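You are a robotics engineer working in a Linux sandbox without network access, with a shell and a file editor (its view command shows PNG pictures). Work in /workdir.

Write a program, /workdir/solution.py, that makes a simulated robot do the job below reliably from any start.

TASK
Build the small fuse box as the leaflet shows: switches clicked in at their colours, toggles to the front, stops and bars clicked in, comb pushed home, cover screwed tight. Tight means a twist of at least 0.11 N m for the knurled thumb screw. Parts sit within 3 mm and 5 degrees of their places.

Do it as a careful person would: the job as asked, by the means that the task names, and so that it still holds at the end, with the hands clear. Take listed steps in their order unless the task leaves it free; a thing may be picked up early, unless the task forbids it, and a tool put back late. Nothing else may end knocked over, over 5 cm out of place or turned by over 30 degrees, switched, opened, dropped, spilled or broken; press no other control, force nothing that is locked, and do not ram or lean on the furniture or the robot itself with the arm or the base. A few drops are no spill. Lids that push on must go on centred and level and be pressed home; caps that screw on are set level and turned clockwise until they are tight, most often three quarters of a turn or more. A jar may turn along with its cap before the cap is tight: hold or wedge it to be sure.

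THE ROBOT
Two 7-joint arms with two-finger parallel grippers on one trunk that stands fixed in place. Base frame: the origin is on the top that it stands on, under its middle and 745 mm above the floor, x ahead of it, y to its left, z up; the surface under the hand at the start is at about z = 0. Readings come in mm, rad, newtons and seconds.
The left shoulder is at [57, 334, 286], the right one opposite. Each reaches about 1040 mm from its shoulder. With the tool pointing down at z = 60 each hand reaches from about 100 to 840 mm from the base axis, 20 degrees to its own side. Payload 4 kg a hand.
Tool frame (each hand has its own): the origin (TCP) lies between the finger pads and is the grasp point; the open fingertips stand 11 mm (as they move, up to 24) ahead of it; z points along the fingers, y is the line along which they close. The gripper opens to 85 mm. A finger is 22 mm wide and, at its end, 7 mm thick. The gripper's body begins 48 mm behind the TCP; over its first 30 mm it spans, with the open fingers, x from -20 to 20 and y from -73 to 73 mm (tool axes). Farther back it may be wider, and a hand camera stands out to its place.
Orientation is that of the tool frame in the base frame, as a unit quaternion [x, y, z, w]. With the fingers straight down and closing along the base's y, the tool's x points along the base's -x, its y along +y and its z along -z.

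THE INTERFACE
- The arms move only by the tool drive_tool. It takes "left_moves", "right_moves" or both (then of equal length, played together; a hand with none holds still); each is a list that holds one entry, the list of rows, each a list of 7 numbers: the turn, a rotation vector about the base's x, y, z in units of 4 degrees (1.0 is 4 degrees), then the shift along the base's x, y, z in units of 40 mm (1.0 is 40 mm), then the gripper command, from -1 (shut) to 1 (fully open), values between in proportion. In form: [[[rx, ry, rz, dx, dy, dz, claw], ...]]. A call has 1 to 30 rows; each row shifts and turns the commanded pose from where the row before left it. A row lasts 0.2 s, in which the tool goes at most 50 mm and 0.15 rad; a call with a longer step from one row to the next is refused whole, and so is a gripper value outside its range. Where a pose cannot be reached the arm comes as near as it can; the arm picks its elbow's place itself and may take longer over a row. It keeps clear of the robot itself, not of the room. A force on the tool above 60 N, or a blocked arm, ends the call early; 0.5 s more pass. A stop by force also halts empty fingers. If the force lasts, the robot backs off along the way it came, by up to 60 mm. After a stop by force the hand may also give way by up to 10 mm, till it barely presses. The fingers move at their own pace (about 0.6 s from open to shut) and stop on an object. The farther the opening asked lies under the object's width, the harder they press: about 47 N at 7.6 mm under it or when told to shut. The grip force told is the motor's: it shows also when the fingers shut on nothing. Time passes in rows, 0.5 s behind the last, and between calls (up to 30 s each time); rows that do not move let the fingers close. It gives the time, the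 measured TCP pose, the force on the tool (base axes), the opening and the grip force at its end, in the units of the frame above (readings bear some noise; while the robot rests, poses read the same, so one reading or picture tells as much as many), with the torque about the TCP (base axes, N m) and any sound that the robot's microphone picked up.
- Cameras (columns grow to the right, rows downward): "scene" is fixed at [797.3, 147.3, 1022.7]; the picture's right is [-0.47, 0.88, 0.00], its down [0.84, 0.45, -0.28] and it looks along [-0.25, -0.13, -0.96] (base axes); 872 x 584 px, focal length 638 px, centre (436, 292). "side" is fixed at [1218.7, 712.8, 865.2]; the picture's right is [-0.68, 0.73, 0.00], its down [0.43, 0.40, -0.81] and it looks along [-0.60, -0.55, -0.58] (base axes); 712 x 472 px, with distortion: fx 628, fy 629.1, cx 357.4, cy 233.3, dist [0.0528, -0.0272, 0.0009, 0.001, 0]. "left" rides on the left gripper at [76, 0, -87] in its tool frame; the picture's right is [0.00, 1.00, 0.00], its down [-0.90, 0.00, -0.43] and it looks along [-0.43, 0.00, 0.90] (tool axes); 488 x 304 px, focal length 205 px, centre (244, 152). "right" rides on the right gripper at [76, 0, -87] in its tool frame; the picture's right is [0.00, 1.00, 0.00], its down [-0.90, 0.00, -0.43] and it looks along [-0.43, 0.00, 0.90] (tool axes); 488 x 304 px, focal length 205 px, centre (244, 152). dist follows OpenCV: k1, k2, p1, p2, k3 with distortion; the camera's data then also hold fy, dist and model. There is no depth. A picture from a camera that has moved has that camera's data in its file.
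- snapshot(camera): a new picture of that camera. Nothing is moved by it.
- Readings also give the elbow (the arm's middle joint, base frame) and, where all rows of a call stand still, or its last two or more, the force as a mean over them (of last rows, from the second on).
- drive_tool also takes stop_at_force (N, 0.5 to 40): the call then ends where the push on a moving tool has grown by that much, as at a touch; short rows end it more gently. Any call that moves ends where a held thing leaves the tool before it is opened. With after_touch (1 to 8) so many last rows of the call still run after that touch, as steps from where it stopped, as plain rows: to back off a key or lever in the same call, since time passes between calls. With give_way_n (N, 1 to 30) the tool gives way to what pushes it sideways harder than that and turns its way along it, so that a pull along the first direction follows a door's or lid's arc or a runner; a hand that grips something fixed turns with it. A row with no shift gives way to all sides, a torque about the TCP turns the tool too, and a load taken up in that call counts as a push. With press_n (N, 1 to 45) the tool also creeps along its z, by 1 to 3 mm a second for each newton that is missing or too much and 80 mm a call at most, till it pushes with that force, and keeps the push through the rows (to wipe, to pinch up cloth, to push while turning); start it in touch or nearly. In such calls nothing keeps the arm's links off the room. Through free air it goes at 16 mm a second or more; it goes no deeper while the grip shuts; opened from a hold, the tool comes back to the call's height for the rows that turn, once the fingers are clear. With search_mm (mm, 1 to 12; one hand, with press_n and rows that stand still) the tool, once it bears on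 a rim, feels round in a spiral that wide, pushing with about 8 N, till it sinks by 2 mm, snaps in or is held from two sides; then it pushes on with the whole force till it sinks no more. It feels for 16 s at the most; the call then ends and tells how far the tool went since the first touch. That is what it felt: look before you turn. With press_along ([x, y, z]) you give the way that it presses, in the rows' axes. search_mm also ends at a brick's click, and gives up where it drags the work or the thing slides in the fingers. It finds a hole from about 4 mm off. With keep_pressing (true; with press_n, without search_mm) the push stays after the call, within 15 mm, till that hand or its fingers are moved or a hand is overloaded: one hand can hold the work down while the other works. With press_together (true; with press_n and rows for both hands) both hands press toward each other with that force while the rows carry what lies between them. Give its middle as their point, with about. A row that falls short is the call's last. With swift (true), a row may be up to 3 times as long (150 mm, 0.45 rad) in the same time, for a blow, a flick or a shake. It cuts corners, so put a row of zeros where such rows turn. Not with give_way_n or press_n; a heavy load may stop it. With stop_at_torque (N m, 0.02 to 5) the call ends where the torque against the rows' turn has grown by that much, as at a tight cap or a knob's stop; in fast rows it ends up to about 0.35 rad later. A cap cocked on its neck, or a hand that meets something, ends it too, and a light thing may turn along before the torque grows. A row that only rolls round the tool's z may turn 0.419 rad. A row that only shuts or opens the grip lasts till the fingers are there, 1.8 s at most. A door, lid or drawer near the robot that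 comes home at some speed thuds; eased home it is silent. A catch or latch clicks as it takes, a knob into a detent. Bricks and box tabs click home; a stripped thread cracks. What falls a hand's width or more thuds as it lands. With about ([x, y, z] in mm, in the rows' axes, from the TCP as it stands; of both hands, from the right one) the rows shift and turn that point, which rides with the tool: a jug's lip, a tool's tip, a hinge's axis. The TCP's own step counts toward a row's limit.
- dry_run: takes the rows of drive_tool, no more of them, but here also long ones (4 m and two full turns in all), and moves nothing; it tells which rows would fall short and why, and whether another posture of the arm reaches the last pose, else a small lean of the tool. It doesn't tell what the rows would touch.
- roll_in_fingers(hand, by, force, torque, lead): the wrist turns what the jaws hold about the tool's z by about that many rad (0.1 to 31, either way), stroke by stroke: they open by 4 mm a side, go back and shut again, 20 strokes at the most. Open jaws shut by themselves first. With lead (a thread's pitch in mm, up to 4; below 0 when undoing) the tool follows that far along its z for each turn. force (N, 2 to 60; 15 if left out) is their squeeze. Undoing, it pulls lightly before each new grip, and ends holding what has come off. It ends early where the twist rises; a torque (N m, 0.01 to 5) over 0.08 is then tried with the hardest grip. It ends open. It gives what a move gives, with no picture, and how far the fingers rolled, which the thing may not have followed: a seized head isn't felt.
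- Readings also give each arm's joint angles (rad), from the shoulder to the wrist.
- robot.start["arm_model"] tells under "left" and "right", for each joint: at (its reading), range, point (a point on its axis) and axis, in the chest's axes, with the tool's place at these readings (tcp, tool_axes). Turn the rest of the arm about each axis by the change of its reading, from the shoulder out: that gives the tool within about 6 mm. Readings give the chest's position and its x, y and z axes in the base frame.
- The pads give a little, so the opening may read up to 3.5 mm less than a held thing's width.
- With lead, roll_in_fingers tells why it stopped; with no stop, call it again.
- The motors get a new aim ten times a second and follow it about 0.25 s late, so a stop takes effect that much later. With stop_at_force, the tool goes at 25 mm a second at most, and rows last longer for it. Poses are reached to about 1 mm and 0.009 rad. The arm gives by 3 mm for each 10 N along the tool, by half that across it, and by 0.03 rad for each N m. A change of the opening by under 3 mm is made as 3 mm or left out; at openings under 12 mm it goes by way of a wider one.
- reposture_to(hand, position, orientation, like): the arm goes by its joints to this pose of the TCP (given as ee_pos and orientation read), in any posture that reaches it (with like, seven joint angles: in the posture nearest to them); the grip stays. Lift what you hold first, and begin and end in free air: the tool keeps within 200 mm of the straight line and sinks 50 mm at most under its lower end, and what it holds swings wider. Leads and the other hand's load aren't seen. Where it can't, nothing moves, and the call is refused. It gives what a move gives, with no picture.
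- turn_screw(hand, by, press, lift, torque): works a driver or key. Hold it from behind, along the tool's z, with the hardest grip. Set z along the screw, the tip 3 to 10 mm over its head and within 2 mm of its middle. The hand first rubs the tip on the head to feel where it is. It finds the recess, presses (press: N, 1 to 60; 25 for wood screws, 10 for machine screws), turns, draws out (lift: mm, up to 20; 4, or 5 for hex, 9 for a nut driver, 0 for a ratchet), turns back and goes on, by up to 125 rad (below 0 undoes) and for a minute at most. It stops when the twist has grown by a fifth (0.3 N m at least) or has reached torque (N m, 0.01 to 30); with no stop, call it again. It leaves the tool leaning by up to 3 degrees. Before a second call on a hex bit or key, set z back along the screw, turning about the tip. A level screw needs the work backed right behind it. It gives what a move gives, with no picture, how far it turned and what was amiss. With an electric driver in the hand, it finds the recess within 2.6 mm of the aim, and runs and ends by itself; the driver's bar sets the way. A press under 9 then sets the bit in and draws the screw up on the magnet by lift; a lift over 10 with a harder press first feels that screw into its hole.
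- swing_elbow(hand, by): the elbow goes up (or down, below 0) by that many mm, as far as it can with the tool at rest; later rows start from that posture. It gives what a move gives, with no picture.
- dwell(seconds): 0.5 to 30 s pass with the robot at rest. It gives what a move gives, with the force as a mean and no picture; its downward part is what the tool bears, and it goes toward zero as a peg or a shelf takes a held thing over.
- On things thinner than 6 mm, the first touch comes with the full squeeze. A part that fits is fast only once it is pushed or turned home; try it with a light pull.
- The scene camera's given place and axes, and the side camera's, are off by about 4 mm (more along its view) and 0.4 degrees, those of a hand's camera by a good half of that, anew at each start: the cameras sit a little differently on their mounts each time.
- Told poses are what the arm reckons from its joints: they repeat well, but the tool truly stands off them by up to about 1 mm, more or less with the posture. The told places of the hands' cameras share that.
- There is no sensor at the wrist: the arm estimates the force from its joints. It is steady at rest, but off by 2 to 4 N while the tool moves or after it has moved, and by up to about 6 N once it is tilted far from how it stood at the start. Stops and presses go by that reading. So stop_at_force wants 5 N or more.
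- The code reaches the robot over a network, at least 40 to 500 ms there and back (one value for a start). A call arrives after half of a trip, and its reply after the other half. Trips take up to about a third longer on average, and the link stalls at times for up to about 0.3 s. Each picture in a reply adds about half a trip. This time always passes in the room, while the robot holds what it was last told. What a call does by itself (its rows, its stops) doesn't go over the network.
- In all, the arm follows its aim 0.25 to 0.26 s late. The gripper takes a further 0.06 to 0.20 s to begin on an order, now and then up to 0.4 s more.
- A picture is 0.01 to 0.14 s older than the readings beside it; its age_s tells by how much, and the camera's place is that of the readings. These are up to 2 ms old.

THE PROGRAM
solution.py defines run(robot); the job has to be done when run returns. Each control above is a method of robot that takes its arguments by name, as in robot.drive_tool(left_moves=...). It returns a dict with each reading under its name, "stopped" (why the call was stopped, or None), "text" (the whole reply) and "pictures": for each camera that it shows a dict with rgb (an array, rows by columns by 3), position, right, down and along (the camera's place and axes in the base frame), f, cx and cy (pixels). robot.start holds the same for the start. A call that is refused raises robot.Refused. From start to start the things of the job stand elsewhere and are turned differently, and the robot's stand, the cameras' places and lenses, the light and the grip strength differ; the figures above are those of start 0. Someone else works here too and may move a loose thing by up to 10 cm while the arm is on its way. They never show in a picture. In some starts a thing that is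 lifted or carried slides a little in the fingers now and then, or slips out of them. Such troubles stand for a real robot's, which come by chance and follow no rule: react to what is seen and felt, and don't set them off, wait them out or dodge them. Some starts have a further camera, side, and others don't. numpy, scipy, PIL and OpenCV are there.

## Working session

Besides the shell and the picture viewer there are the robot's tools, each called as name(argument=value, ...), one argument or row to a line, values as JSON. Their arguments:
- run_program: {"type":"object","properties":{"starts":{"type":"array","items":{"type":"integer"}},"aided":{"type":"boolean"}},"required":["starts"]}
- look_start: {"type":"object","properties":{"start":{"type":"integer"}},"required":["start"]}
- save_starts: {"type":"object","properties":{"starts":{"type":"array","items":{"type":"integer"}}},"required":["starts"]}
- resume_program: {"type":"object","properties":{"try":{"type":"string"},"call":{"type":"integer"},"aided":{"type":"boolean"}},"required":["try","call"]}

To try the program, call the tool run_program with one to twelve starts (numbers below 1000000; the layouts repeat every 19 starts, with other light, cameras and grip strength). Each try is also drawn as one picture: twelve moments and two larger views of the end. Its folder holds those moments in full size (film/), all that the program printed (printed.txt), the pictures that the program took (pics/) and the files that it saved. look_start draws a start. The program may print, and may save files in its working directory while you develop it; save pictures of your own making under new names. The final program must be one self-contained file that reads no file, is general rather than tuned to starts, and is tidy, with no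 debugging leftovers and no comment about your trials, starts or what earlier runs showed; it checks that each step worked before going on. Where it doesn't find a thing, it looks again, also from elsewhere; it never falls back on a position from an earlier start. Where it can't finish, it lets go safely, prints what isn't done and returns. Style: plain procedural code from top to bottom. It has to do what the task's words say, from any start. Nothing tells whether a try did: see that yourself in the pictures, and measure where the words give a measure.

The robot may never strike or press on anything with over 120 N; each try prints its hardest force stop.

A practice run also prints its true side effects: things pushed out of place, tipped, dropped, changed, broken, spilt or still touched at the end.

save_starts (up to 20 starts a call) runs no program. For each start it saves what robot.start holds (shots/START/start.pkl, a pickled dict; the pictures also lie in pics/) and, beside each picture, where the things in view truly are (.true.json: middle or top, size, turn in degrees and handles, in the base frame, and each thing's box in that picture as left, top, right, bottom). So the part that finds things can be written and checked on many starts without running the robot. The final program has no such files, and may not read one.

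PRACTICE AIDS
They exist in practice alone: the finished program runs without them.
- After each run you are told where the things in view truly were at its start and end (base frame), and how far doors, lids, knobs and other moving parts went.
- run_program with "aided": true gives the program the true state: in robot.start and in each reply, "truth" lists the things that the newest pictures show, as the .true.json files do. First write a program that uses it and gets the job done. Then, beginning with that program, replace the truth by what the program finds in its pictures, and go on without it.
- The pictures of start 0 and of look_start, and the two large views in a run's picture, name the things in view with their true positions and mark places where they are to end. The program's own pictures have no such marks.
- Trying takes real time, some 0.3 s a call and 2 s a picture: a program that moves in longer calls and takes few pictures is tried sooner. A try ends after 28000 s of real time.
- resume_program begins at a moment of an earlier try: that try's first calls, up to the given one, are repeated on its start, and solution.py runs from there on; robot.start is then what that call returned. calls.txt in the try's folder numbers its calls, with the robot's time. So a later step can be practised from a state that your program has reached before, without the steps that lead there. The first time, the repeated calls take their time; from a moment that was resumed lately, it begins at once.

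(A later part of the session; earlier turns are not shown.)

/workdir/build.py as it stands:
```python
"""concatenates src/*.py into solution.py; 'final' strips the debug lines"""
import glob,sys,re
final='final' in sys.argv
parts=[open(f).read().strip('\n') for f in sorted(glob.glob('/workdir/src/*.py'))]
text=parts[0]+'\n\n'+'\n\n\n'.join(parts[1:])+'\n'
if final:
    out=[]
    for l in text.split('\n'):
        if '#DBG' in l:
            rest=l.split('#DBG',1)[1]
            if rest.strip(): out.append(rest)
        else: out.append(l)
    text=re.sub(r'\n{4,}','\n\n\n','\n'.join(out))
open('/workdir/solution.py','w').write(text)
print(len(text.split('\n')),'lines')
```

run_program(
  starts=[126,127,128,129,130,131,132,133,134,135,136,137],
)

```text
start 126: the program ran to its end; ended at 1560 s after 1019 calls; force stops 0; side effects: none; picture: runs/053_start126/film.png
truly, at the start (base frame, mm): fuse box base middle [451.0, -5.0, 46.0], turned 131.0 degrees; busbar comb middle [325.0, -318.0, 16.0], turned 45.0 degrees; fuse box cover middle [252.0, -182.0, 43.0], turned 45.0 degrees; main switch middle [666.0, 147.0, 46.0], turned 45.0 degrees; earth trip middle [714.0, 195.0, 46.0], turned 45.0 degrees; orange breaker middle [541.0, 187.0, 46.0], turned 45.0 degrees; yellow breaker middle [576.0, 223.0, 46.0], turned 45.0 degrees; yellow breaker middle [624.0, 105.0, 46.0], turned 45.0 degrees; orange breaker middle [647.0, 293.0, 46.0], turned 45.0 degrees; purple breaker middle [612.0, 258.0, 46.0], turned 45.0 degrees; purple breaker middle [682.0, 329.0, 46.0], turned 45.0 degrees; rail end stop middle [750.0, 261.0, 26.0], turned 135.0 degrees; rail end stop middle [780.0, 231.0, 26.0], turned 135.0 degrees; neutral bar middle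 [714.0, 71.0, 20.0], turned 45.0 degrees; earth bar middle [795.0, 152.0, 20.0], turned 45.0 degrees; knurled thumb screw middle [407.0, -244.0, 23.0], turned 45.0 degrees
truly, at the end (base frame, mm): fuse box base middle [452.0, -5.0, 46.0], turned 131.0 degrees; busbar comb middle [463.0, 40.0, 56.0], turned 131.0 degrees; fuse box cover middle [453.0, -5.0, 67.0], turned 131.0 degrees; main switch middle [495.0, -63.0, 72.0], turned 131.0 degrees; earth trip middle [471.0, -36.0, 72.0], turned 131.0 degrees; orange breaker middle [454.0, -15.0, 72.0], turned 131.0 degrees; yellow breaker middle [430.0, 12.0, 72.0], turned 131.0 degrees; yellow breaker middle [442.0, -2.0, 72.0], turned 131.0 degrees; orange breaker middle [419.0, 26.0, 72.0], turned 131.0 degrees; purple breaker middle [395.0, 53.0, 72.0], turned 131.0 degrees; purple breaker middle [407.0, 39.0, 72.0], turned 131.0 degrees; rail end stop middle [510.0, -80.0, 52.0], turned -49.0 degrees; rail end stop middle [386.0, 63.0, 52.0], turned 131.0 degrees; neutral bar middle [427.0, -93.0, 44.0], turned 131.0 degrees; earth bar middle [362.0, -17.0, 44.0], turned -50.0 degrees; knurled thumb screw middle [522.0, -94.0, 85.0], turned 21.0 degrees
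The fuse box is built.

start 127: the program ran to its end; ended at 1428 s after 1035 calls; force stops 0; side effects: none; picture: runs/053_start127/film.png
truly, at the start (base frame, mm): fuse box base middle [461.0, -99.0, 46.0], turned -1.0 degrees; busbar comb middle [554.0, -395.0, 16.0], turned 90.0 degrees; fuse box cover middle [407.0, -350.0, 43.0], turned 90.0 degrees; main switch middle [467.0, 175.0, 46.0], turned 90.0 degrees; earth trip middle [467.0, 243.0, 46.0], turned 90.0 degrees; orange breaker middle [350.0, 115.0, 46.0], turned 90.0 degrees; yellow breaker middle [350.0, 165.0, 46.0], turned 90.0 degrees; yellow breaker middle [467.0, 115.0, 46.0], turned 90.0 degrees; orange breaker middle [350.0, 265.0, 46.0], turned 90.0 degrees; purple breaker middle [350.0, 215.0, 46.0], turned 90.0 degrees; purple breaker middle [350.0, 315.0, 46.0], turned 90.0 degrees; rail end stop middle [446.0, 315.0, 26.0], turned 180.0 degrees; rail end stop middle [488.0, 315.0, 26.0], turned 180.0 degrees; neutral bar middle [555.0, 155.0, 20.0], turned 90.0 degrees; earth bar middle [555.0, 270.0, 20.0], turned 90.0 degrees; knurled thumb screw middle [570.0, -265.0, 22.0], turned -93.0 degrees
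truly, at the end (base frame, mm): fuse box base middle [463.0, -100.0, 46.0], turned -1.0 degrees; busbar comb middle [489.0, -139.0, 56.0], turned -1.0 degrees; fuse box cover middle [464.0, -100.0, 67.0], turned -1.0 degrees; main switch middle [392.0, -94.0, 72.0], turned -1.0 degrees; earth trip middle [428.0, -95.0, 72.0], turned -1.0 degrees; orange breaker middle [455.0, -95.0, 72.0], turned -1.0 degrees; yellow breaker middle [491.0, -96.0, 72.0], turned -1.0 degrees; yellow breaker middle [473.0, -95.0, 72.0], turned -1.0 degrees; orange breaker middle [509.0, -96.0, 72.0], turned -1.0 degrees; purple breaker middle [527.0, -96.0, 72.0], turned -1.0 degrees; purple breaker middle [545.0, -96.0, 72.0], turned -1.0 degrees; rail end stop middle [558.0, -97.0, 52.0], turned 180.0 degrees; rail end stop middle [369.0, -94.0, 52.0], turned 179.0 degrees; neutral bar middle [415.0, -24.0, 44.0], turned 180.0 degrees; earth bar middle [515.0, -25.0, 44.0], turned 179.0 degrees; knurled thumb screw middle [577.0, -97.0, 85.0], turned -55.0 degrees
The fuse box is built.

start 128: the program ran to its end; ended at 1850 s after 1070 calls; force stops 0; side effects: none; picture: runs/053_start128/film.png
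truly, at the start (base frame, mm): fuse box base middle [443.0, -160.0, 46.0], turned 90.0 degrees; busbar comb middle [554.0, -495.0, 16.0], turned 90.0 degrees; fuse box cover middle [407.0, -450.0, 43.0], turned 90.0 degrees; main switch middle [467.0, 75.0, 46.0], turned 90.0 degrees; earth trip middle [467.0, 143.0, 46.0], turned 90.0 degrees; orange breaker middle [350.0, 15.0, 46.0], turned 90.0 degrees; yellow breaker middle [350.0, 65.0, 46.0], turned 90.0 degrees; yellow breaker middle [467.0, 15.0, 46.0], turned 90.0 degrees; orange breaker middle [350.0, 165.0, 46.0], turned 90.0 degrees; purple breaker middle [350.0, 115.0, 46.0], turned 90.0 degrees; purple breaker middle [350.0, 215.0, 46.0], turned 90.0 degrees; rail end stop middle [446.0, 215.0, 26.0], turned 180.0 degrees; rail end stop middle [488.0, 215.0, 26.0], turned 180.0 degrees; neutral bar middle [570.0, 75.0, 16.0], turned 158.0 degrees; earth bar middle [555.0, 170.0, 20.0], turned 90.0 degrees; knurled thumb screw middle [560.0, -385.0, 23.0], turned 90.0 degrees
truly, at the end (base frame, mm): fuse box base middle [439.0, -163.0, 46.0], turned 90.0 degrees; busbar comb middle [477.0, -137.0, 56.0], turned 90.0 degrees; fuse box cover middle [440.0, -163.0, 67.0], turned 90.0 degrees; main switch middle [434.0, -235.0, 72.0], turned 90.0 degrees; earth trip middle [434.0, -199.0, 72.0], turned 90.0 degrees; orange breaker middle [434.0, -172.0, 72.0], turned 90.0 degrees; yellow breaker middle [434.0, -154.0, 72.0], turned 90.0 degrees; yellow breaker middle [434.0, -136.0, 72.0], turned 90.0 degrees; orange breaker middle [434.0, -118.0, 72.0], turned 90.0 degrees; purple breaker middle [434.0, -100.0, 72.0], turned 90.0 degrees; purple breaker middle [434.0, -82.0, 72.0], turned 90.0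 degrees; rail end stop middle [434.0, -258.0, 52.0], turned -90.0 degrees; rail end stop middle [434.0, -69.0, 52.0], turned 89.0 degrees; neutral bar middle [363.0, -213.0, 44.0], turned -90.0 degrees; earth bar middle [363.0, -113.0, 44.0], turned 90.0 degrees; knurled thumb screw middle [434.0, -50.0, 85.0], turned 20.0 degrees
The fuse box is built.

start 129: the program ran to its end; ended at 1550 s after 1082 calls; force stops 0; side effects: none; picture: runs/053_start129/film.png
truly, at the start (base frame, mm): fuse box base middle [443.0, -60.0, 46.0], turned 90.0 degrees; busbar comb middle [554.0, -395.0, 16.0], turned 90.0 degrees; fuse box cover middle [407.0, -350.0, 43.0], turned 90.0 degrees; main switch middle [467.0, 175.0, 46.0], turned 90.0 degrees; earth trip middle [467.0, 243.0, 46.0], turned 90.0 degrees; orange breaker middle [350.0, 115.0, 46.0], turned 90.0 degrees; yellow breaker middle [350.0, 165.0, 46.0], turned 90.0 degrees; yellow breaker middle [467.0, 115.0, 46.0], turned 90.0 degrees; orange breaker middle [350.0, 265.0, 46.0], turned 90.0 degrees; purple breaker middle [350.0, 215.0, 46.0], turned 90.0 degrees; purple breaker middle [350.0, 315.0, 46.0], turned 90.0 degrees; rail end stop middle [446.0, 315.0, 26.0], turned 180.0 degrees; rail end stop middle [488.0, 315.0, 26.0], turned 180.0 degrees; neutral bar middle [555.0, 155.0, 20.0], turned 90.0 degrees; earth bar middle [546.0, 280.0, 16.0], turned 93.0 degrees; knurled thumb screw middle [560.0, -270.0, 22.0], turned 148.0 degrees
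truly, at the end (base frame, mm): fuse box base middle [441.0, -62.0, 46.0], turned 90.0 degrees; busbar comb middle [480.0, -35.0, 56.0], turned 90.0 degrees; fuse box cover middle [442.0, -62.0, 67.0], turned 90.0 degrees; main switch middle [436.0, -134.0, 72.0], turned 90.0 degrees; earth trip middle [436.0, -98.0, 72.0], turned 90.0 degrees; orange breaker middle [436.0, -71.0, 72.0], turned 90.0 degrees; yellow breaker middle [436.0, -53.0, 72.0], turned 90.0 degrees; yellow breaker middle [437.0, -35.0, 72.0], turned 90.0 degrees; orange breaker middle [437.0, -17.0, 72.0], turned 90.0 degrees; purple breaker middle [437.0, 1.0, 72.0], turned 90.0 degrees; purple breaker middle [437.0, 19.0, 72.0], turned 90.0 degrees; rail end stop middle [436.0, -157.0, 52.0], turned -91.0 degrees; rail end stop middle [437.0, 32.0, 52.0], turned 90.0 degrees; neutral bar middle [365.0, -112.0, 44.0], turned 90.0 degrees; earth bar middle [366.0, -12.0, 44.0], turned -90.0 degrees; knurled thumb screw middle [437.0, 51.0, 85.0], turned -89.0 degrees
The fuse box is built.

start 130: the program ran to its end; ended at 1488 s after 1011 calls; force stops 0; side effects: none; picture: runs/053_start130/film.png
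truly, at the start (base frame, mm): fuse box base middle [461.0, 27.0, 46.0], turned 14.0 degrees; busbar comb middle [570.0, -275.0, 16.0], turned 55.0 degrees; fuse box cover middle [407.0, -250.0, 43.0], turned 90.0 degrees; main switch middle [467.0, 275.0, 46.0], turned 90.0 degrees; earth trip middle [467.0, 343.0, 46.0], turned 90.0 degrees; orange breaker middle [350.0, 215.0, 46.0], turned 90.0 degrees; yellow breaker middle [350.0, 265.0, 46.0], turned 90.0 degrees; yellow breaker middle [467.0, 215.0, 46.0], turned 90.0 degrees; orange breaker middle [350.0, 365.0, 46.0], turned 90.0 degrees; purple breaker middle [350.0, 315.0, 46.0], turned 90.0 degrees; purple breaker middle [350.0, 415.0, 46.0], turned 90.0 degrees; rail end stop middle [446.0, 415.0, 26.0], turned -180.0 degrees; rail end stop middle [488.0, 415.0, 26.0], turned -180.0 degrees; neutral bar middle [568.0, 246.0, 16.0], turned 55.0 degrees; earth bar middle [555.0, 370.0, 20.0], turned 90.0 degrees; knurled thumb screw middle [560.0, -185.0, 23.0], turned 90.0 degrees
truly, at the end (base frame, mm): fuse box base middle [459.0, 29.0, 46.0], turned 13.0 degrees; busbar comb middle [493.0, -2.0, 56.0], turned 13.0 degrees; fuse box cover middle [459.0, 29.0, 67.0], turned 13.0 degrees; main switch middle [388.0, 17.0, 72.0], turned 13.0 degrees; earth trip middle [423.0, 26.0, 72.0], turned 13.0 degrees; orange breaker middle [449.0, 32.0, 72.0], turned 14.0 degrees; yellow breaker middle [484.0, 40.0, 72.0], turned 13.0 degrees; yellow breaker middle [467.0, 36.0, 72.0], turned 13.0 degrees; orange breaker middle [502.0, 44.0, 72.0], turned 14.0 degrees; purple breaker middle [537.0, 53.0, 72.0], turned 13.0 degrees; purple breaker middle [519.0, 48.0, 72.0], turned 13.0 degrees; rail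 end stop middle [550.0, 56.0, 52.0], turned -168.0 degrees; rail end stop middle [366.0, 12.0, 52.0], turned -167.0 degrees; neutral bar middle [393.0, 91.0, 44.0], turned -167.0 degrees; earth bar middle [490.0, 115.0, 44.0], turned 13.0 degrees; knurled thumb screw middle [568.0, 60.0, 85.0], turned -57.0 degrees
The fuse box is built.

start 131: the program ran to its end; ended at 1755 s after 955 calls; force stops 0; side effects: none; picture: runs/053_start131/film.png
truly, at the start (base frame, mm): fuse box base middle [456.0, 28.0, 46.0], turned 0.0 degrees; busbar comb middle [554.0, -295.0, 16.0], turned 90.0 degrees; fuse box cover middle [407.0, -250.0, 43.0], turned 90.0 degrees; main switch middle [467.0, 275.0, 46.0], turned 90.0 degrees; earth trip middle [467.0, 343.0, 46.0], turned 90.0 degrees; orange breaker middle [350.0, 215.0, 46.0], turned 90.0 degrees; yellow breaker middle [350.0, 265.0, 46.0], turned 90.0 degrees; yellow breaker middle [467.0, 215.0, 46.0], turned 90.0 degrees; orange breaker middle [350.0, 365.0, 46.0], turned 90.0 degrees; purple breaker middle [350.0, 315.0, 46.0], turned 90.0 degrees; purple breaker middle [350.0, 415.0, 46.0], turned 90.0 degrees; rail end stop middle [446.0, 415.0, 26.0], turned -180.0 degrees; rail end stop middle [488.0, 415.0, 26.0], turned 180.0 degrees; neutral bar middle [555.0, 255.0, 20.0], turned 90.0 degrees; earth bar middle [555.0, 370.0, 20.0], turned 90.0 degrees; knurled thumb screw middle [560.0, -185.0, 23.0], turned 90.0 degrees
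truly, at the end (base frame, mm): fuse box base middle [455.0, 29.0, 46.0], turned 0.0 degrees; busbar comb middle [481.0, -9.0, 56.0], turned 0.0 degrees; fuse box cover middle [455.0, 28.0, 67.0], turned 0.0 degrees; main switch middle [383.0, 34.0, 72.0], turned 0.0 degrees; earth trip middle [419.0, 34.0, 72.0], turned 0.0 degrees; orange breaker middle [446.0, 34.0, 72.0], turned 0.0 degrees; yellow breaker middle [482.0, 34.0, 72.0], turned 0.0 degrees; yellow breaker middle [464.0, 34.0, 72.0], turned 0.0 degrees; orange breaker middle [500.0, 34.0, 72.0], turned 0.0 degrees; purple breaker middle [536.0, 34.0, 72.0], turned 0.0 degrees; purple breaker middle [518.0, 34.0, 72.0], turned 0.0 degrees; rail end stop middle [549.0, 34.0, 52.0], turned -180.0 degrees; rail end stop middle [360.0, 34.0, 52.0], turned 0.0 degrees; neutral bar middle [405.0, 105.0, 44.0], turned 180.0 degrees; earth bar middle [505.0, 105.0, 44.0], turned 0.0 degrees; knurled thumb screw middle [342.0, 34.0, 85.0], turned 115.0 degrees
The fuse box is built.

start 132: the program ran to its end; ended at 1583 s after 1064 calls; force stops 0; side effects: none; picture: runs/053_start132/film.png
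truly, at the start (base frame, mm): fuse box base middle [483.0, -2.0, 46.0], turned 45.0 degrees; busbar comb middle [325.0, -318.0, 16.0], turned 45.0 degrees; fuse box cover middle [251.0, -201.0, 43.0], turned -135.0 degrees; main switch middle [666.0, 147.0, 46.0], turned 45.0 degrees; earth trip middle [714.0, 195.0, 46.0], turned 45.0 degrees; orange breaker middle [541.0, 187.0, 46.0], turned 45.0 degrees; yellow breaker middle [576.0, 223.0, 46.0], turned 45.0 degrees; yellow breaker middle [624.0, 105.0, 46.0], turned 45.0 degrees; orange breaker middle [647.0, 294.0, 46.0], turned 45.0 degrees; purple breaker middle [612.0, 258.0, 46.0], turned 45.0 degrees; purple breaker middle [682.0, 329.0, 46.0], turned 45.0 degrees; rail end stop middle [750.0, 261.0, 26.0], turned 135.0 degrees; rail end stop middle [780.0, 231.0, 26.0], turned 135.0 degrees; neutral bar middle [714.0, 71.0, 20.0], turned 45.0 degrees; earth bar middle [795.0, 152.0, 20.0], turned 45.0 degrees; knurled thumb screw middle [407.0, -244.0, 23.0], turned 45.0 degrees
truly, at the end (base frame, mm): fuse box base middle [482.0, -2.0, 46.0], turned 45.0 degrees; busbar comb middle [528.0, -11.0, 56.0], turned 45.0 degrees; fuse box cover middle [481.0, -2.0, 67.0], turned 45.0 degrees; main switch middle [428.0, -50.0, 72.0], turned 45.0 degrees; earth trip middle [453.0, -24.0, 72.0], turned 45.0 degrees; orange breaker middle [511.0, 33.0, 72.0], turned 44.0 degrees; yellow breaker middle [485.0, 7.0, 72.0], turned 45.0 degrees; yellow breaker middle [498.0, 20.0, 72.0], turned 45.0 degrees; orange breaker middle [472.0, -5.0, 72.0], turned 45.0 degrees; purple breaker middle [536.0, 58.0, 72.0], turned 45.0 degrees; purple breaker middle [523.0, 45.0, 72.0], turned 45.0 degrees; rail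 end stop middle [412.0, -66.0, 52.0], turned -135.0 degrees; rail end stop middle [546.0, 68.0, 52.0], turned 45.0 degrees; neutral bar middle [393.0, 16.0, 44.0], turned 45.0 degrees; earth bar middle [464.0, 87.0, 44.0], turned 45.0 degrees; knurled thumb screw middle [398.0, -78.0, 85.0], turned 106.0 degrees
The fuse box is built.

start 133: the program ran to its end; ended at 1968 s after 1122 calls; force stops 0; side effects: none; picture: runs/053_start133/film.png
truly, at the start (base frame, mm): fuse box base middle [453.0, -91.0, 46.0], turned 179.0 degrees; busbar comb middle [554.0, -395.0, 16.0], turned 90.0 degrees; fuse box cover middle [407.0, -350.0, 43.0], turned 90.0 degrees; main switch middle [467.0, 175.0, 46.0], turned 90.0 degrees; earth trip middle [467.0, 243.0, 46.0], turned 90.0 degrees; orange breaker middle [350.0, 115.0, 46.0], turned 90.0 degrees; yellow breaker middle [350.0, 165.0, 46.0], turned 90.0 degrees; yellow breaker middle [467.0, 115.0, 46.0], turned 90.0 degrees; orange breaker middle [350.0, 265.0, 46.0], turned 90.0 degrees; purple breaker middle [350.0, 215.0, 46.0], turned 90.0 degrees; purple breaker middle [350.0, 315.0, 46.0], turned 90.0 degrees; rail end stop middle [446.0, 315.0, 26.0], turned 180.0 degrees; rail end stop middle [488.0, 315.0, 26.0], turned 180.0 degrees; neutral bar middle [555.0, 155.0, 20.0], turned 90.0 degrees; earth bar middle [555.0, 270.0, 20.0], turned 90.0 degrees; knurled thumb screw middle [560.0, -285.0, 23.0], turned 90.0 degrees
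truly, at the end (base frame, mm): fuse box base middle [453.0, -93.0, 46.0], turned 179.0 degrees; busbar comb middle [427.0, -54.0, 56.0], turned 179.0 degrees; fuse box cover middle [454.0, -92.0, 67.0], turned 179.0 degrees; main switch middle [525.0, -99.0, 72.0], turned 179.0 degrees; earth trip middle [489.0, -99.0, 72.0], turned 179.0 degrees; orange breaker middle [462.0, -98.0, 72.0], turned 179.0 degrees; yellow breaker middle [426.0, -97.0, 72.0], turned 179.0 degrees; yellow breaker middle [444.0, -97.0, 72.0], turned 179.0 degrees; orange breaker middle [408.0, -97.0, 72.0], turned 179.0 degrees; purple breaker middle [390.0, -96.0, 72.0], turned 179.0 degrees; purple breaker middle [372.0, -96.0, 72.0], turned 179.0 degrees; rail end stop middle [548.0, -100.0, 52.0], turned 178.0 degrees; rail end stop middle [359.0, -95.0, 52.0], turned -2.0 degrees; neutral bar middle [502.0, -170.0, 44.0], turned 179.0 degrees; earth bar middle [402.0, -167.0, 44.0], turned 179.0 degrees; knurled thumb screw middle [566.0, -100.0, 85.0], turned 120.0 degrees
The fuse box is built.

start 134: the program ran to its end; ended at 1643 s after 1064 calls; force stops 0; side effects: none; picture: runs/053_start134/film.png
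truly, at the start (base frame, mm): fuse box base middle [455.0, -69.0, 46.0], turned -178.0 degrees; busbar comb middle [554.0, -395.0, 16.0], turned 90.0 degrees; fuse box cover middle [407.0, -350.0, 43.0], turned 90.0 degrees; main switch middle [467.0, 175.0, 46.0], turned 90.0 degrees; earth trip middle [467.0, 243.0, 46.0], turned 90.0 degrees; orange breaker middle [350.0, 115.0, 46.0], turned 90.0 degrees; yellow breaker middle [350.0, 165.0, 46.0], turned 90.0 degrees; yellow breaker middle [467.0, 115.0, 46.0], turned 90.0 degrees; orange breaker middle [350.0, 265.0, 46.0], turned 90.0 degrees; purple breaker middle [350.0, 215.0, 46.0], turned 90.0 degrees; purple breaker middle [350.0, 315.0, 46.0], turned 90.0 degrees; rail end stop middle [446.0, 315.0, 26.0], turned 180.0 degrees; rail end stop middle [488.0, 315.0, 26.0], turned 180.0 degrees; neutral bar middle [555.0, 155.0, 20.0], turned 90.0 degrees; earth bar middle [562.0, 261.0, 16.0], turned 96.0 degrees; knurled thumb screw middle [560.0, -285.0, 23.0], turned 90.0 degrees
truly, at the end (base frame, mm): fuse box base middle [458.0, -72.0, 46.0], turned -178.0 degrees; busbar comb middle [429.0, -35.0, 56.0], turned -178.0 degrees; fuse box cover middle [459.0, -71.0, 67.0], turned -178.0 degrees; main switch middle [530.0, -74.0, 72.0], turned -178.0 degrees; earth trip middle [494.0, -75.0, 72.0], turned -178.0 degrees; orange breaker middle [467.0, -76.0, 72.0], turned -178.0 degrees; yellow breaker middle [449.0, -77.0, 72.0], turned -177.0 degrees; yellow breaker middle [431.0, -78.0, 72.0], turned -177.0 degrees; orange breaker middle [413.0, -79.0, 72.0], turned -177.0 degrees; purple breaker middle [395.0, -79.0, 72.0], turned -178.0 degrees; purple breaker middle [377.0, -80.0, 72.0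], turned -178.0 degrees; rail end stop middle [553.0, -73.0, 52.0], turned -178.0 degrees; rail end stop middle [364.0, -81.0, 52.0], turned -178.0 degrees; neutral bar middle [511.0, -146.0, 44.0], turned 2.0 degrees; earth bar middle [411.0, -150.0, 44.0], turned 2.0 degrees; knurled thumb screw middle [571.0, -72.0, 85.0], turned -51.0 degrees
The fuse box is built.

start 135: the program ran to its end; ended at 1655 s after 1114 calls; force stops 0; side effects: none; picture: runs/053_start135/film.png
truly, at the start (base frame, mm): fuse box base middle [497.0, -12.0, 46.0], turned 135.0 degrees; busbar comb middle [813.0, -170.0, 16.0], turned 135.0 degrees; fuse box cover middle [677.0, -243.0, 43.0], turned 135.0 degrees; main switch middle [348.0, 171.0, 46.0], turned 135.0 degrees; earth trip middle [315.0, 226.0, 27.0], turned 108.0 degrees; orange breaker middle [308.0, 46.0, 46.0], turned 135.0 degrees; yellow breaker middle [272.0, 81.0, 46.0], turned 135.0 degrees; yellow breaker middle [390.0, 129.0, 46.0], turned 135.0 degrees; orange breaker middle [202.0, 152.0, 46.0], turned 135.0 degrees; purple breaker middle [237.0, 117.0, 46.0], turned 135.0 degrees; purple breaker middle [166.0, 187.0, 46.0], turned 135.0 degrees; rail end stop middle [234.0, 255.0, 26.0], turned -135.0 degrees; rail end stop middle [264.0, 285.0, 26.0], turned -135.0 degrees; neutral bar middle [424.0, 219.0, 20.0], turned 135.0 degrees; earth bar middle [343.0, 301.0, 20.0], turned 135.0 degrees; knurled thumb screw middle [730.0, -101.0, 22.0], turned -170.0 degrees
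truly, at the end (base frame, mm): fuse box base middle [497.0, -17.0, 46.0], turned 135.0 degrees; busbar comb middle [505.0, 29.0, 56.0], turned 135.0 degrees; fuse box cover middle [498.0, -16.0, 67.0], turned 135.0 degrees; main switch middle [545.0, -71.0, 72.0], turned 135.0 degrees; earth trip middle [519.0, -46.0, 72.0], turned 135.0 degrees; orange breaker middle [462.0, 11.0, 72.0], turned 135.0 degrees; yellow breaker middle [487.0, -14.0, 72.0], turned 135.0 degrees; yellow breaker middle [475.0, -1.0, 72.0], turned 135.0 degrees; orange breaker middle [500.0, -27.0, 72.0], turned 135.0 degrees; purple breaker middle [449.0, 24.0, 72.0], turned 135.0 degrees; purple breaker middle [436.0, 37.0, 72.0], turned 135.0 degrees; rail end stop middle [427.0, 46.0, 52.0], turned -45.0 degrees; rail end stop middle [561.0, -87.0, 52.0], turned 135.0 degrees; neutral bar middle [479.0, -106.0, 44.0], turned 135.0 degrees; earth bar middle [408.0, -35.0, 44.0], turned 135.0 degrees; knurled thumb screw middle [414.0, 59.0, 85.0], turned -41.0 degrees
The fuse box is built.

start 136: the program ran to its end; ended at 1620 s after 1092 calls; force stops 0; side effects: none; picture: runs/053_start136/film.png
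truly, at the start (base frame, mm): fuse box base middle [503.0, -21.0, 46.0], turned 133.0 degrees; busbar comb middle [325.0, -318.0, 16.0], turned 45.0 degrees; fuse box cover middle [252.0, -182.0, 43.0], turned 45.0 degrees; main switch middle [666.0, 147.0, 46.0], turned 45.0 degrees; earth trip middle [714.0, 195.0, 46.0], turned 45.0 degrees; orange breaker middle [541.0, 187.0, 46.0], turned 45.0 degrees; yellow breaker middle [576.0, 223.0, 46.0], turned 45.0 degrees; yellow breaker middle [624.0, 105.0, 46.0], turned 45.0 degrees; orange breaker middle [647.0, 294.0, 46.0], turned 45.0 degrees; purple breaker middle [612.0, 258.0, 46.0], turned 45.0 degrees; purple breaker middle [682.0, 329.0, 46.0], turned 45.0 degrees; rail end stop middle [750.0, 261.0, 26.0], turned 135.0 degrees; rail end stop middle [780.0, 231.0, 26.0], turned 135.0 degrees; neutral bar middle [714.0, 71.0, 20.0], turned 45.0 degrees; earth bar middle [814.0, 146.0, 16.0], turned 78.0 degrees; knurled thumb screw middle [407.0, -244.0, 23.0], turned 45.0 degrees
truly, at the end (base frame, mm): fuse box base middle [504.0, -20.0, 46.0], turned 133.0 degrees; busbar comb middle [514.0, 26.0, 56.0], turned 133.0 degrees; fuse box cover middle [505.0, -19.0, 67.0], turned 133.0 degrees; main switch middle [550.0, -76.0, 72.0], turned 133.0 degrees; earth trip middle [525.0, -49.0, 72.0], turned 133.0 degrees; orange breaker middle [507.0, -30.0, 72.0], turned 133.0 degrees; yellow breaker middle [495.0, -17.0, 72.0], turned 133.0 degrees; yellow breaker middle [482.0, -3.0, 72.0], turned 133.0 degrees; orange breaker middle [470.0, 10.0, 72.0], turned 133.0 degrees; purple breaker middle [458.0, 23.0, 72.0], turned 133.0 degrees; purple breaker middle [445.0, 36.0, 72.0], turned 133.0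 degrees; rail end stop middle [565.0, -92.0, 52.0], turned -46.0 degrees; rail end stop middle [436.0, 46.0, 52.0], turned 132.0 degrees; neutral bar middle [483.0, -108.0, 44.0], turned -47.0 degrees; earth bar middle [415.0, -35.0, 44.0], turned -47.0 degrees; knurled thumb screw middle [424.0, 59.0, 85.0], turned -2.0 degrees
The fuse box is built.

start 137: the program ran to its end; ended at 2131 s after 1311 calls; force stops 0; side effects: none; picture: runs/053_start137/film.png
truly, at the start (base frame, mm): fuse box base middle [506.0, -99.0, 46.0], turned -98.0 degrees; busbar comb middle [555.0, -445.0, 16.0], turned 90.0 degrees; fuse box cover middle [407.0, -400.0, 43.0], turned 90.0 degrees; main switch middle [467.0, 125.0, 46.0], turned 90.0 degrees; earth trip middle [555.0, 310.0, 27.0], turned 77.0 degrees; orange breaker middle [350.0, 65.0, 46.0], turned 90.0 degrees; yellow breaker middle [350.0, 115.0, 46.0], turned 90.0 degrees; yellow breaker middle [467.0, 65.0, 46.0], turned 90.0 degrees; orange breaker middle [350.0, 215.0, 46.0], turned 90.0 degrees; purple breaker middle [350.0, 165.0, 46.0], turned 90.0 degrees; purple breaker middle [350.0, 265.0, 46.0], turned 90.0 degrees; rail end stop middle [446.0, 265.0, 26.0], turned -180.0 degrees; rail end stop middle [488.0, 265.0, 26.0], turned -180.0 degrees; neutral bar middle [555.0, 105.0, 20.0], turned 90.0 degrees; earth bar middle [555.0, 220.0, 20.0], turned 90.0 degrees; knurled thumb screw middle [526.0, -338.0, 20.0], turned 92.0 degrees
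truly, at the end (base frame, mm): fuse box base middle [504.0, -100.0, 46.0], turned -98.0 degrees; busbar comb middle [462.0, -120.0, 56.0], turned -98.0 degrees; fuse box cover middle [503.0, -100.0, 67.0], turned -98.0 degrees; main switch middle [519.0, -29.0, 72.0], turned -98.0 degrees; earth trip middle [514.0, -65.0, 72.0], turned -98.0 degrees; orange breaker middle [510.0, -92.0, 72.0], turned -98.0 degrees; yellow breaker middle [505.0, -127.0, 72.0], turned -98.0 degrees; yellow breaker middle [508.0, -110.0, 72.0], turned -98.0 degrees; orange breaker middle [503.0, -145.0, 72.0], turned -98.0 degrees; purple breaker middle [500.0, -163.0, 72.0], turned -98.0 degrees; purple breaker middle [498.0, -181.0, 72.0], turned -98.0 degrees; rail end stop middle [522.0, -7.0, 52.0], turned -98.0 degrees; rail end stop middle [496.0, -194.0, 52.0], turned -98.0 degrees; neutral bar middle [586.0, -61.0, 44.0], turned 82.0 degrees; earth bar middle [572.0, -160.0, 44.0], turned 82.0 degrees; knurled thumb screw middle [493.0, -213.0, 85.0], turned 26.0 degrees
The fuse box is built.
```

```bash
cd /workdir/dev; python sum.py 53 | cut -c1-260; cd ..; echo '{}' > dev/test.txt; python build.py final; cp solution.py final_053.py; awk 'length>120' solution.py; grep -nE "DBG|log\(|TEST|open\(|pickle|truth|import |time\.|state\.built|state\.calls|CHANCE" solution.py; cat dev/lint.py | head -30; python dev/lint.py; grep -n "#" solution.py | cut -c1-150
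```

```text
126 endx2 grex2 scrs37 scrs37 | END 16 cpu 107.09 
127 covx2 scrf2s37 scrf3s41 | 631:scr:stopped 633:scr:thread_False_[ 847:scr:stopped END 16 cpu 80.87 
128 blux2 comx2 scrs37 scrs37 | 562:com:inspect_[554.7 697:scr:stopped END 16 cpu 96.04 
129 grex2 covx2 scrs37 scrx3s37 | 642:scr:stopped END 16 cpu 114.03 
130 blux3 scrs37 scrs38 | 636:scr:stopped END 16 cpu 97.94 
131 scrs38 scrs38 | 776:scr:stopped END 16 cpu 78.47 
132 endx2 grex2 covx2 scrs38 scrs38 | 683:scr:stopped END 16 cpu 101.50 
133 orax2 purx2 covx2 scrf4s38 scrx2s38 | 245:ora:stopped 245:ora:DROPPED_orange 304:pur:stopped 304:pur:DROPPED_purple 681:scr:stopped 683:scr:thread_False_[ 690:scr:stopped 692:scr:thread_False_[ 699:scr:stopped 701:scr:thread_False_[ END 16 cpu 108.09 
134 grex3 covx2 scrs39 scrs37 | 477:gre:stopped 477:gre:DROPPED_green_ 891:scr:stopped END 16 cpu 102.79 
135 darx3 orax2 comx2 scrs38 scrx2s37 | 286:ora:stopped 286:ora:DROPPED_orange 911:scr:inspect_[622., 942:scr:stopped END 16 cpu 116.81 
136 purx2 endx2 grex3 scrs37 scrf2s38 | 312:pur:stopped 312:pur:DROPPED_purple 346:pur:stopped 518:gre:stopped 518:gre:DROPPED_green_ 706:scr:stopped 903:scr:stopped 905:scr:thread_False_[ 912:scr:stopped END 16 cpu 112.01 
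137 redx2 darx2 yelx4 yelx2 grex2 scrs37 scrx3f12s38 | 50:red:stopped 50:red:DROPPED_red_sw 69:red:inspect_[521.6 128:dar:inspect_[554.9 241:yel:stopped 241:yel:DROPPED_yellow 247:yel:gone_yellow_sw 268:yel:stopped 1130:scr:stopped END 16 cpu 154.14 
switch 96 [0.64, 0.67, 0.68, 0.7, 0.7, 0.7, 0.7, 0.72, 0.72, 0.73]
stop 36 [0.0, 0.0, 0.0, 0.0, 0.0, 0.0, 0.0, 0.0, 0.0, 0.0]
bar 24 [0.77, 0.81, 0.86, 0.9, 0.9, 0.91, 0.91, 0.91, 0.91, 0.91]
comb 12 [0.75, 0.83, 0.89, 0.9, 0.96, 0.98, 0.99, 1.0, 1.0, 1.0]
cover 12 [0.8, 0.83, 0.84, 0.84, 0.91, 0.91, 0.91, 0.91, 0.93, 0.95]
screw 48 [0.62, 0.72, 0.75, 0.76, 0.78, 0.78, 0.78, 0.78, 0.78, 0.79]
2172 lines
3:import re
4:from functools import cache
5:from types import SimpleNamespace
7:import cv2
8:import numpy as np
9:from scipy.spatial.transform import Rotation
758:    red, green, blue = np.moveaxis(np.log(rgb + 6), -1, 0)
import ast,builtins,sys
src=open('/workdir/solution.py').read();tree=ast.parse(src)
import symtable
top=symtable.symtable(src,'s','exec');names={s.get_name() for s in top.get_symbols() if s.is_assigned() or s.is_imported() or s.is_namespace()}
used=set()
def walk(t):
    for s in t.get_symbols():
        if s.is_referenced() and (s.is_global() or t is top):
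            used.add(s.get_name())
            if s.get_name() not in names and not hasattr(builtins,s.get_name()): print('undefined',s.get_name(),'in',t.get_name())
        if t is not top and t.get_type()=='function' and s.is_local() and not s.is_referenced() and s.get_name() not in('_',) and not s.get_name().startswith('.') and not any(s.get_name() in [x.get_name() for x in c.get_symbols()] for c in t.get_children()): print('unused local',s.get_name(),'in',t.get_name())
    for c in t.get_children(): walk(c)
walk(top);print('unused globals',sorted(names-used-{'run'}))
print('long lines',[i+1 for i,l in enumerate(src.split('\n')) if len(l)>125 and '#DBG' not in l])
unused local step in move
unused local signs in edge_points
unused local signs in corners
unused local paint in base_blocks
unused local seats in grips_at
unused local pose in grips_at
unused local closing in face_grips
unused local pose in face_grips
unused local tops in built_kind
unused local kind in merit
unused local every in merit
unused local step in grid
unused local scene in visible_edges
unused local left_out in surroundings
unused local most in spot_missing
unused local least in spot_missing
unused local floor in likely_middles
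unused local outline in worth
unused local pose in rolled
unused local length in rolled
unused local across in rolled
unused local thing in grounds_for
unused local pose in efforts
unused local grounds in efforts
unused local seating in efforts
unused local seat in seats_for
unused local exact in seating_efforts
unused local kind in free_poses
unused local spot_pose in free_poses
unused local upright in detours
unused local gap in detours
unused local hand in choose_seat
unused local grounds in choose_seat
unused local hand in choose_rest
unused local crowd in choose_drag
unused local height in plan_way
unused local name in search
unused local doubtful in search
unused local pressed in starts_thread
unused local axis in starts_thread
unused local name in known
unused local chosen in install
unused globals ['_', 'switch_kind', 'turn_tight']
long lines []
11:# Colours of top faces, as logarithms relative to the mat: brightness, red over green, green over blue;
12:# then how much each of the three varies. Side faces are darker and paler.
13:# What is masked isn't looked at; a backdrop may have any colour.
41:# ---------------------------------------------------------------- geometry
112:# ---------------------------------------------------------------- the arms
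273:# ---------------------------------------------------------------- shapes made of blocks
445:# ---------------------------------------------------------------- the kit (mm; y to the back, z up from the foot)
689:        grip.seats &= grip.pose[1, 0] > 0  # only from this side does the camera see through the window
713:# ---------------------------------------------------------------- pictures
715:TOPPLED = 0.4  # how much a guess counts that isn't upright
716:TALL = 100.0  # nothing stands higher than this unless it was set on end
957:# ---------------------------------------------------------------- finding things
960:SLIM = 5e4  # mm3 of the box round a thing
961:NEAREST = 150.0  # the hands can't work any closer to the robot's axis
962:AHEAD = shift(450, 0, TABLE_TOP)  # the middle of where they can
1350:# ---------------------------------------------------------------- planning
1353:ROOMS = ((16, 5, 0.0), (9, 2, 0.4), (6, 0, 1.5))  # spare opening, margin round the fingers, cost
1609:# ---------------------------------------------------------------- moving about and looking round
1728:# ---------------------------------------------------------------- taking up and putting down
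1814:# ---------------------------------------------------------------- fastening
2112:# ---------------------------------------------------------------- the job
```

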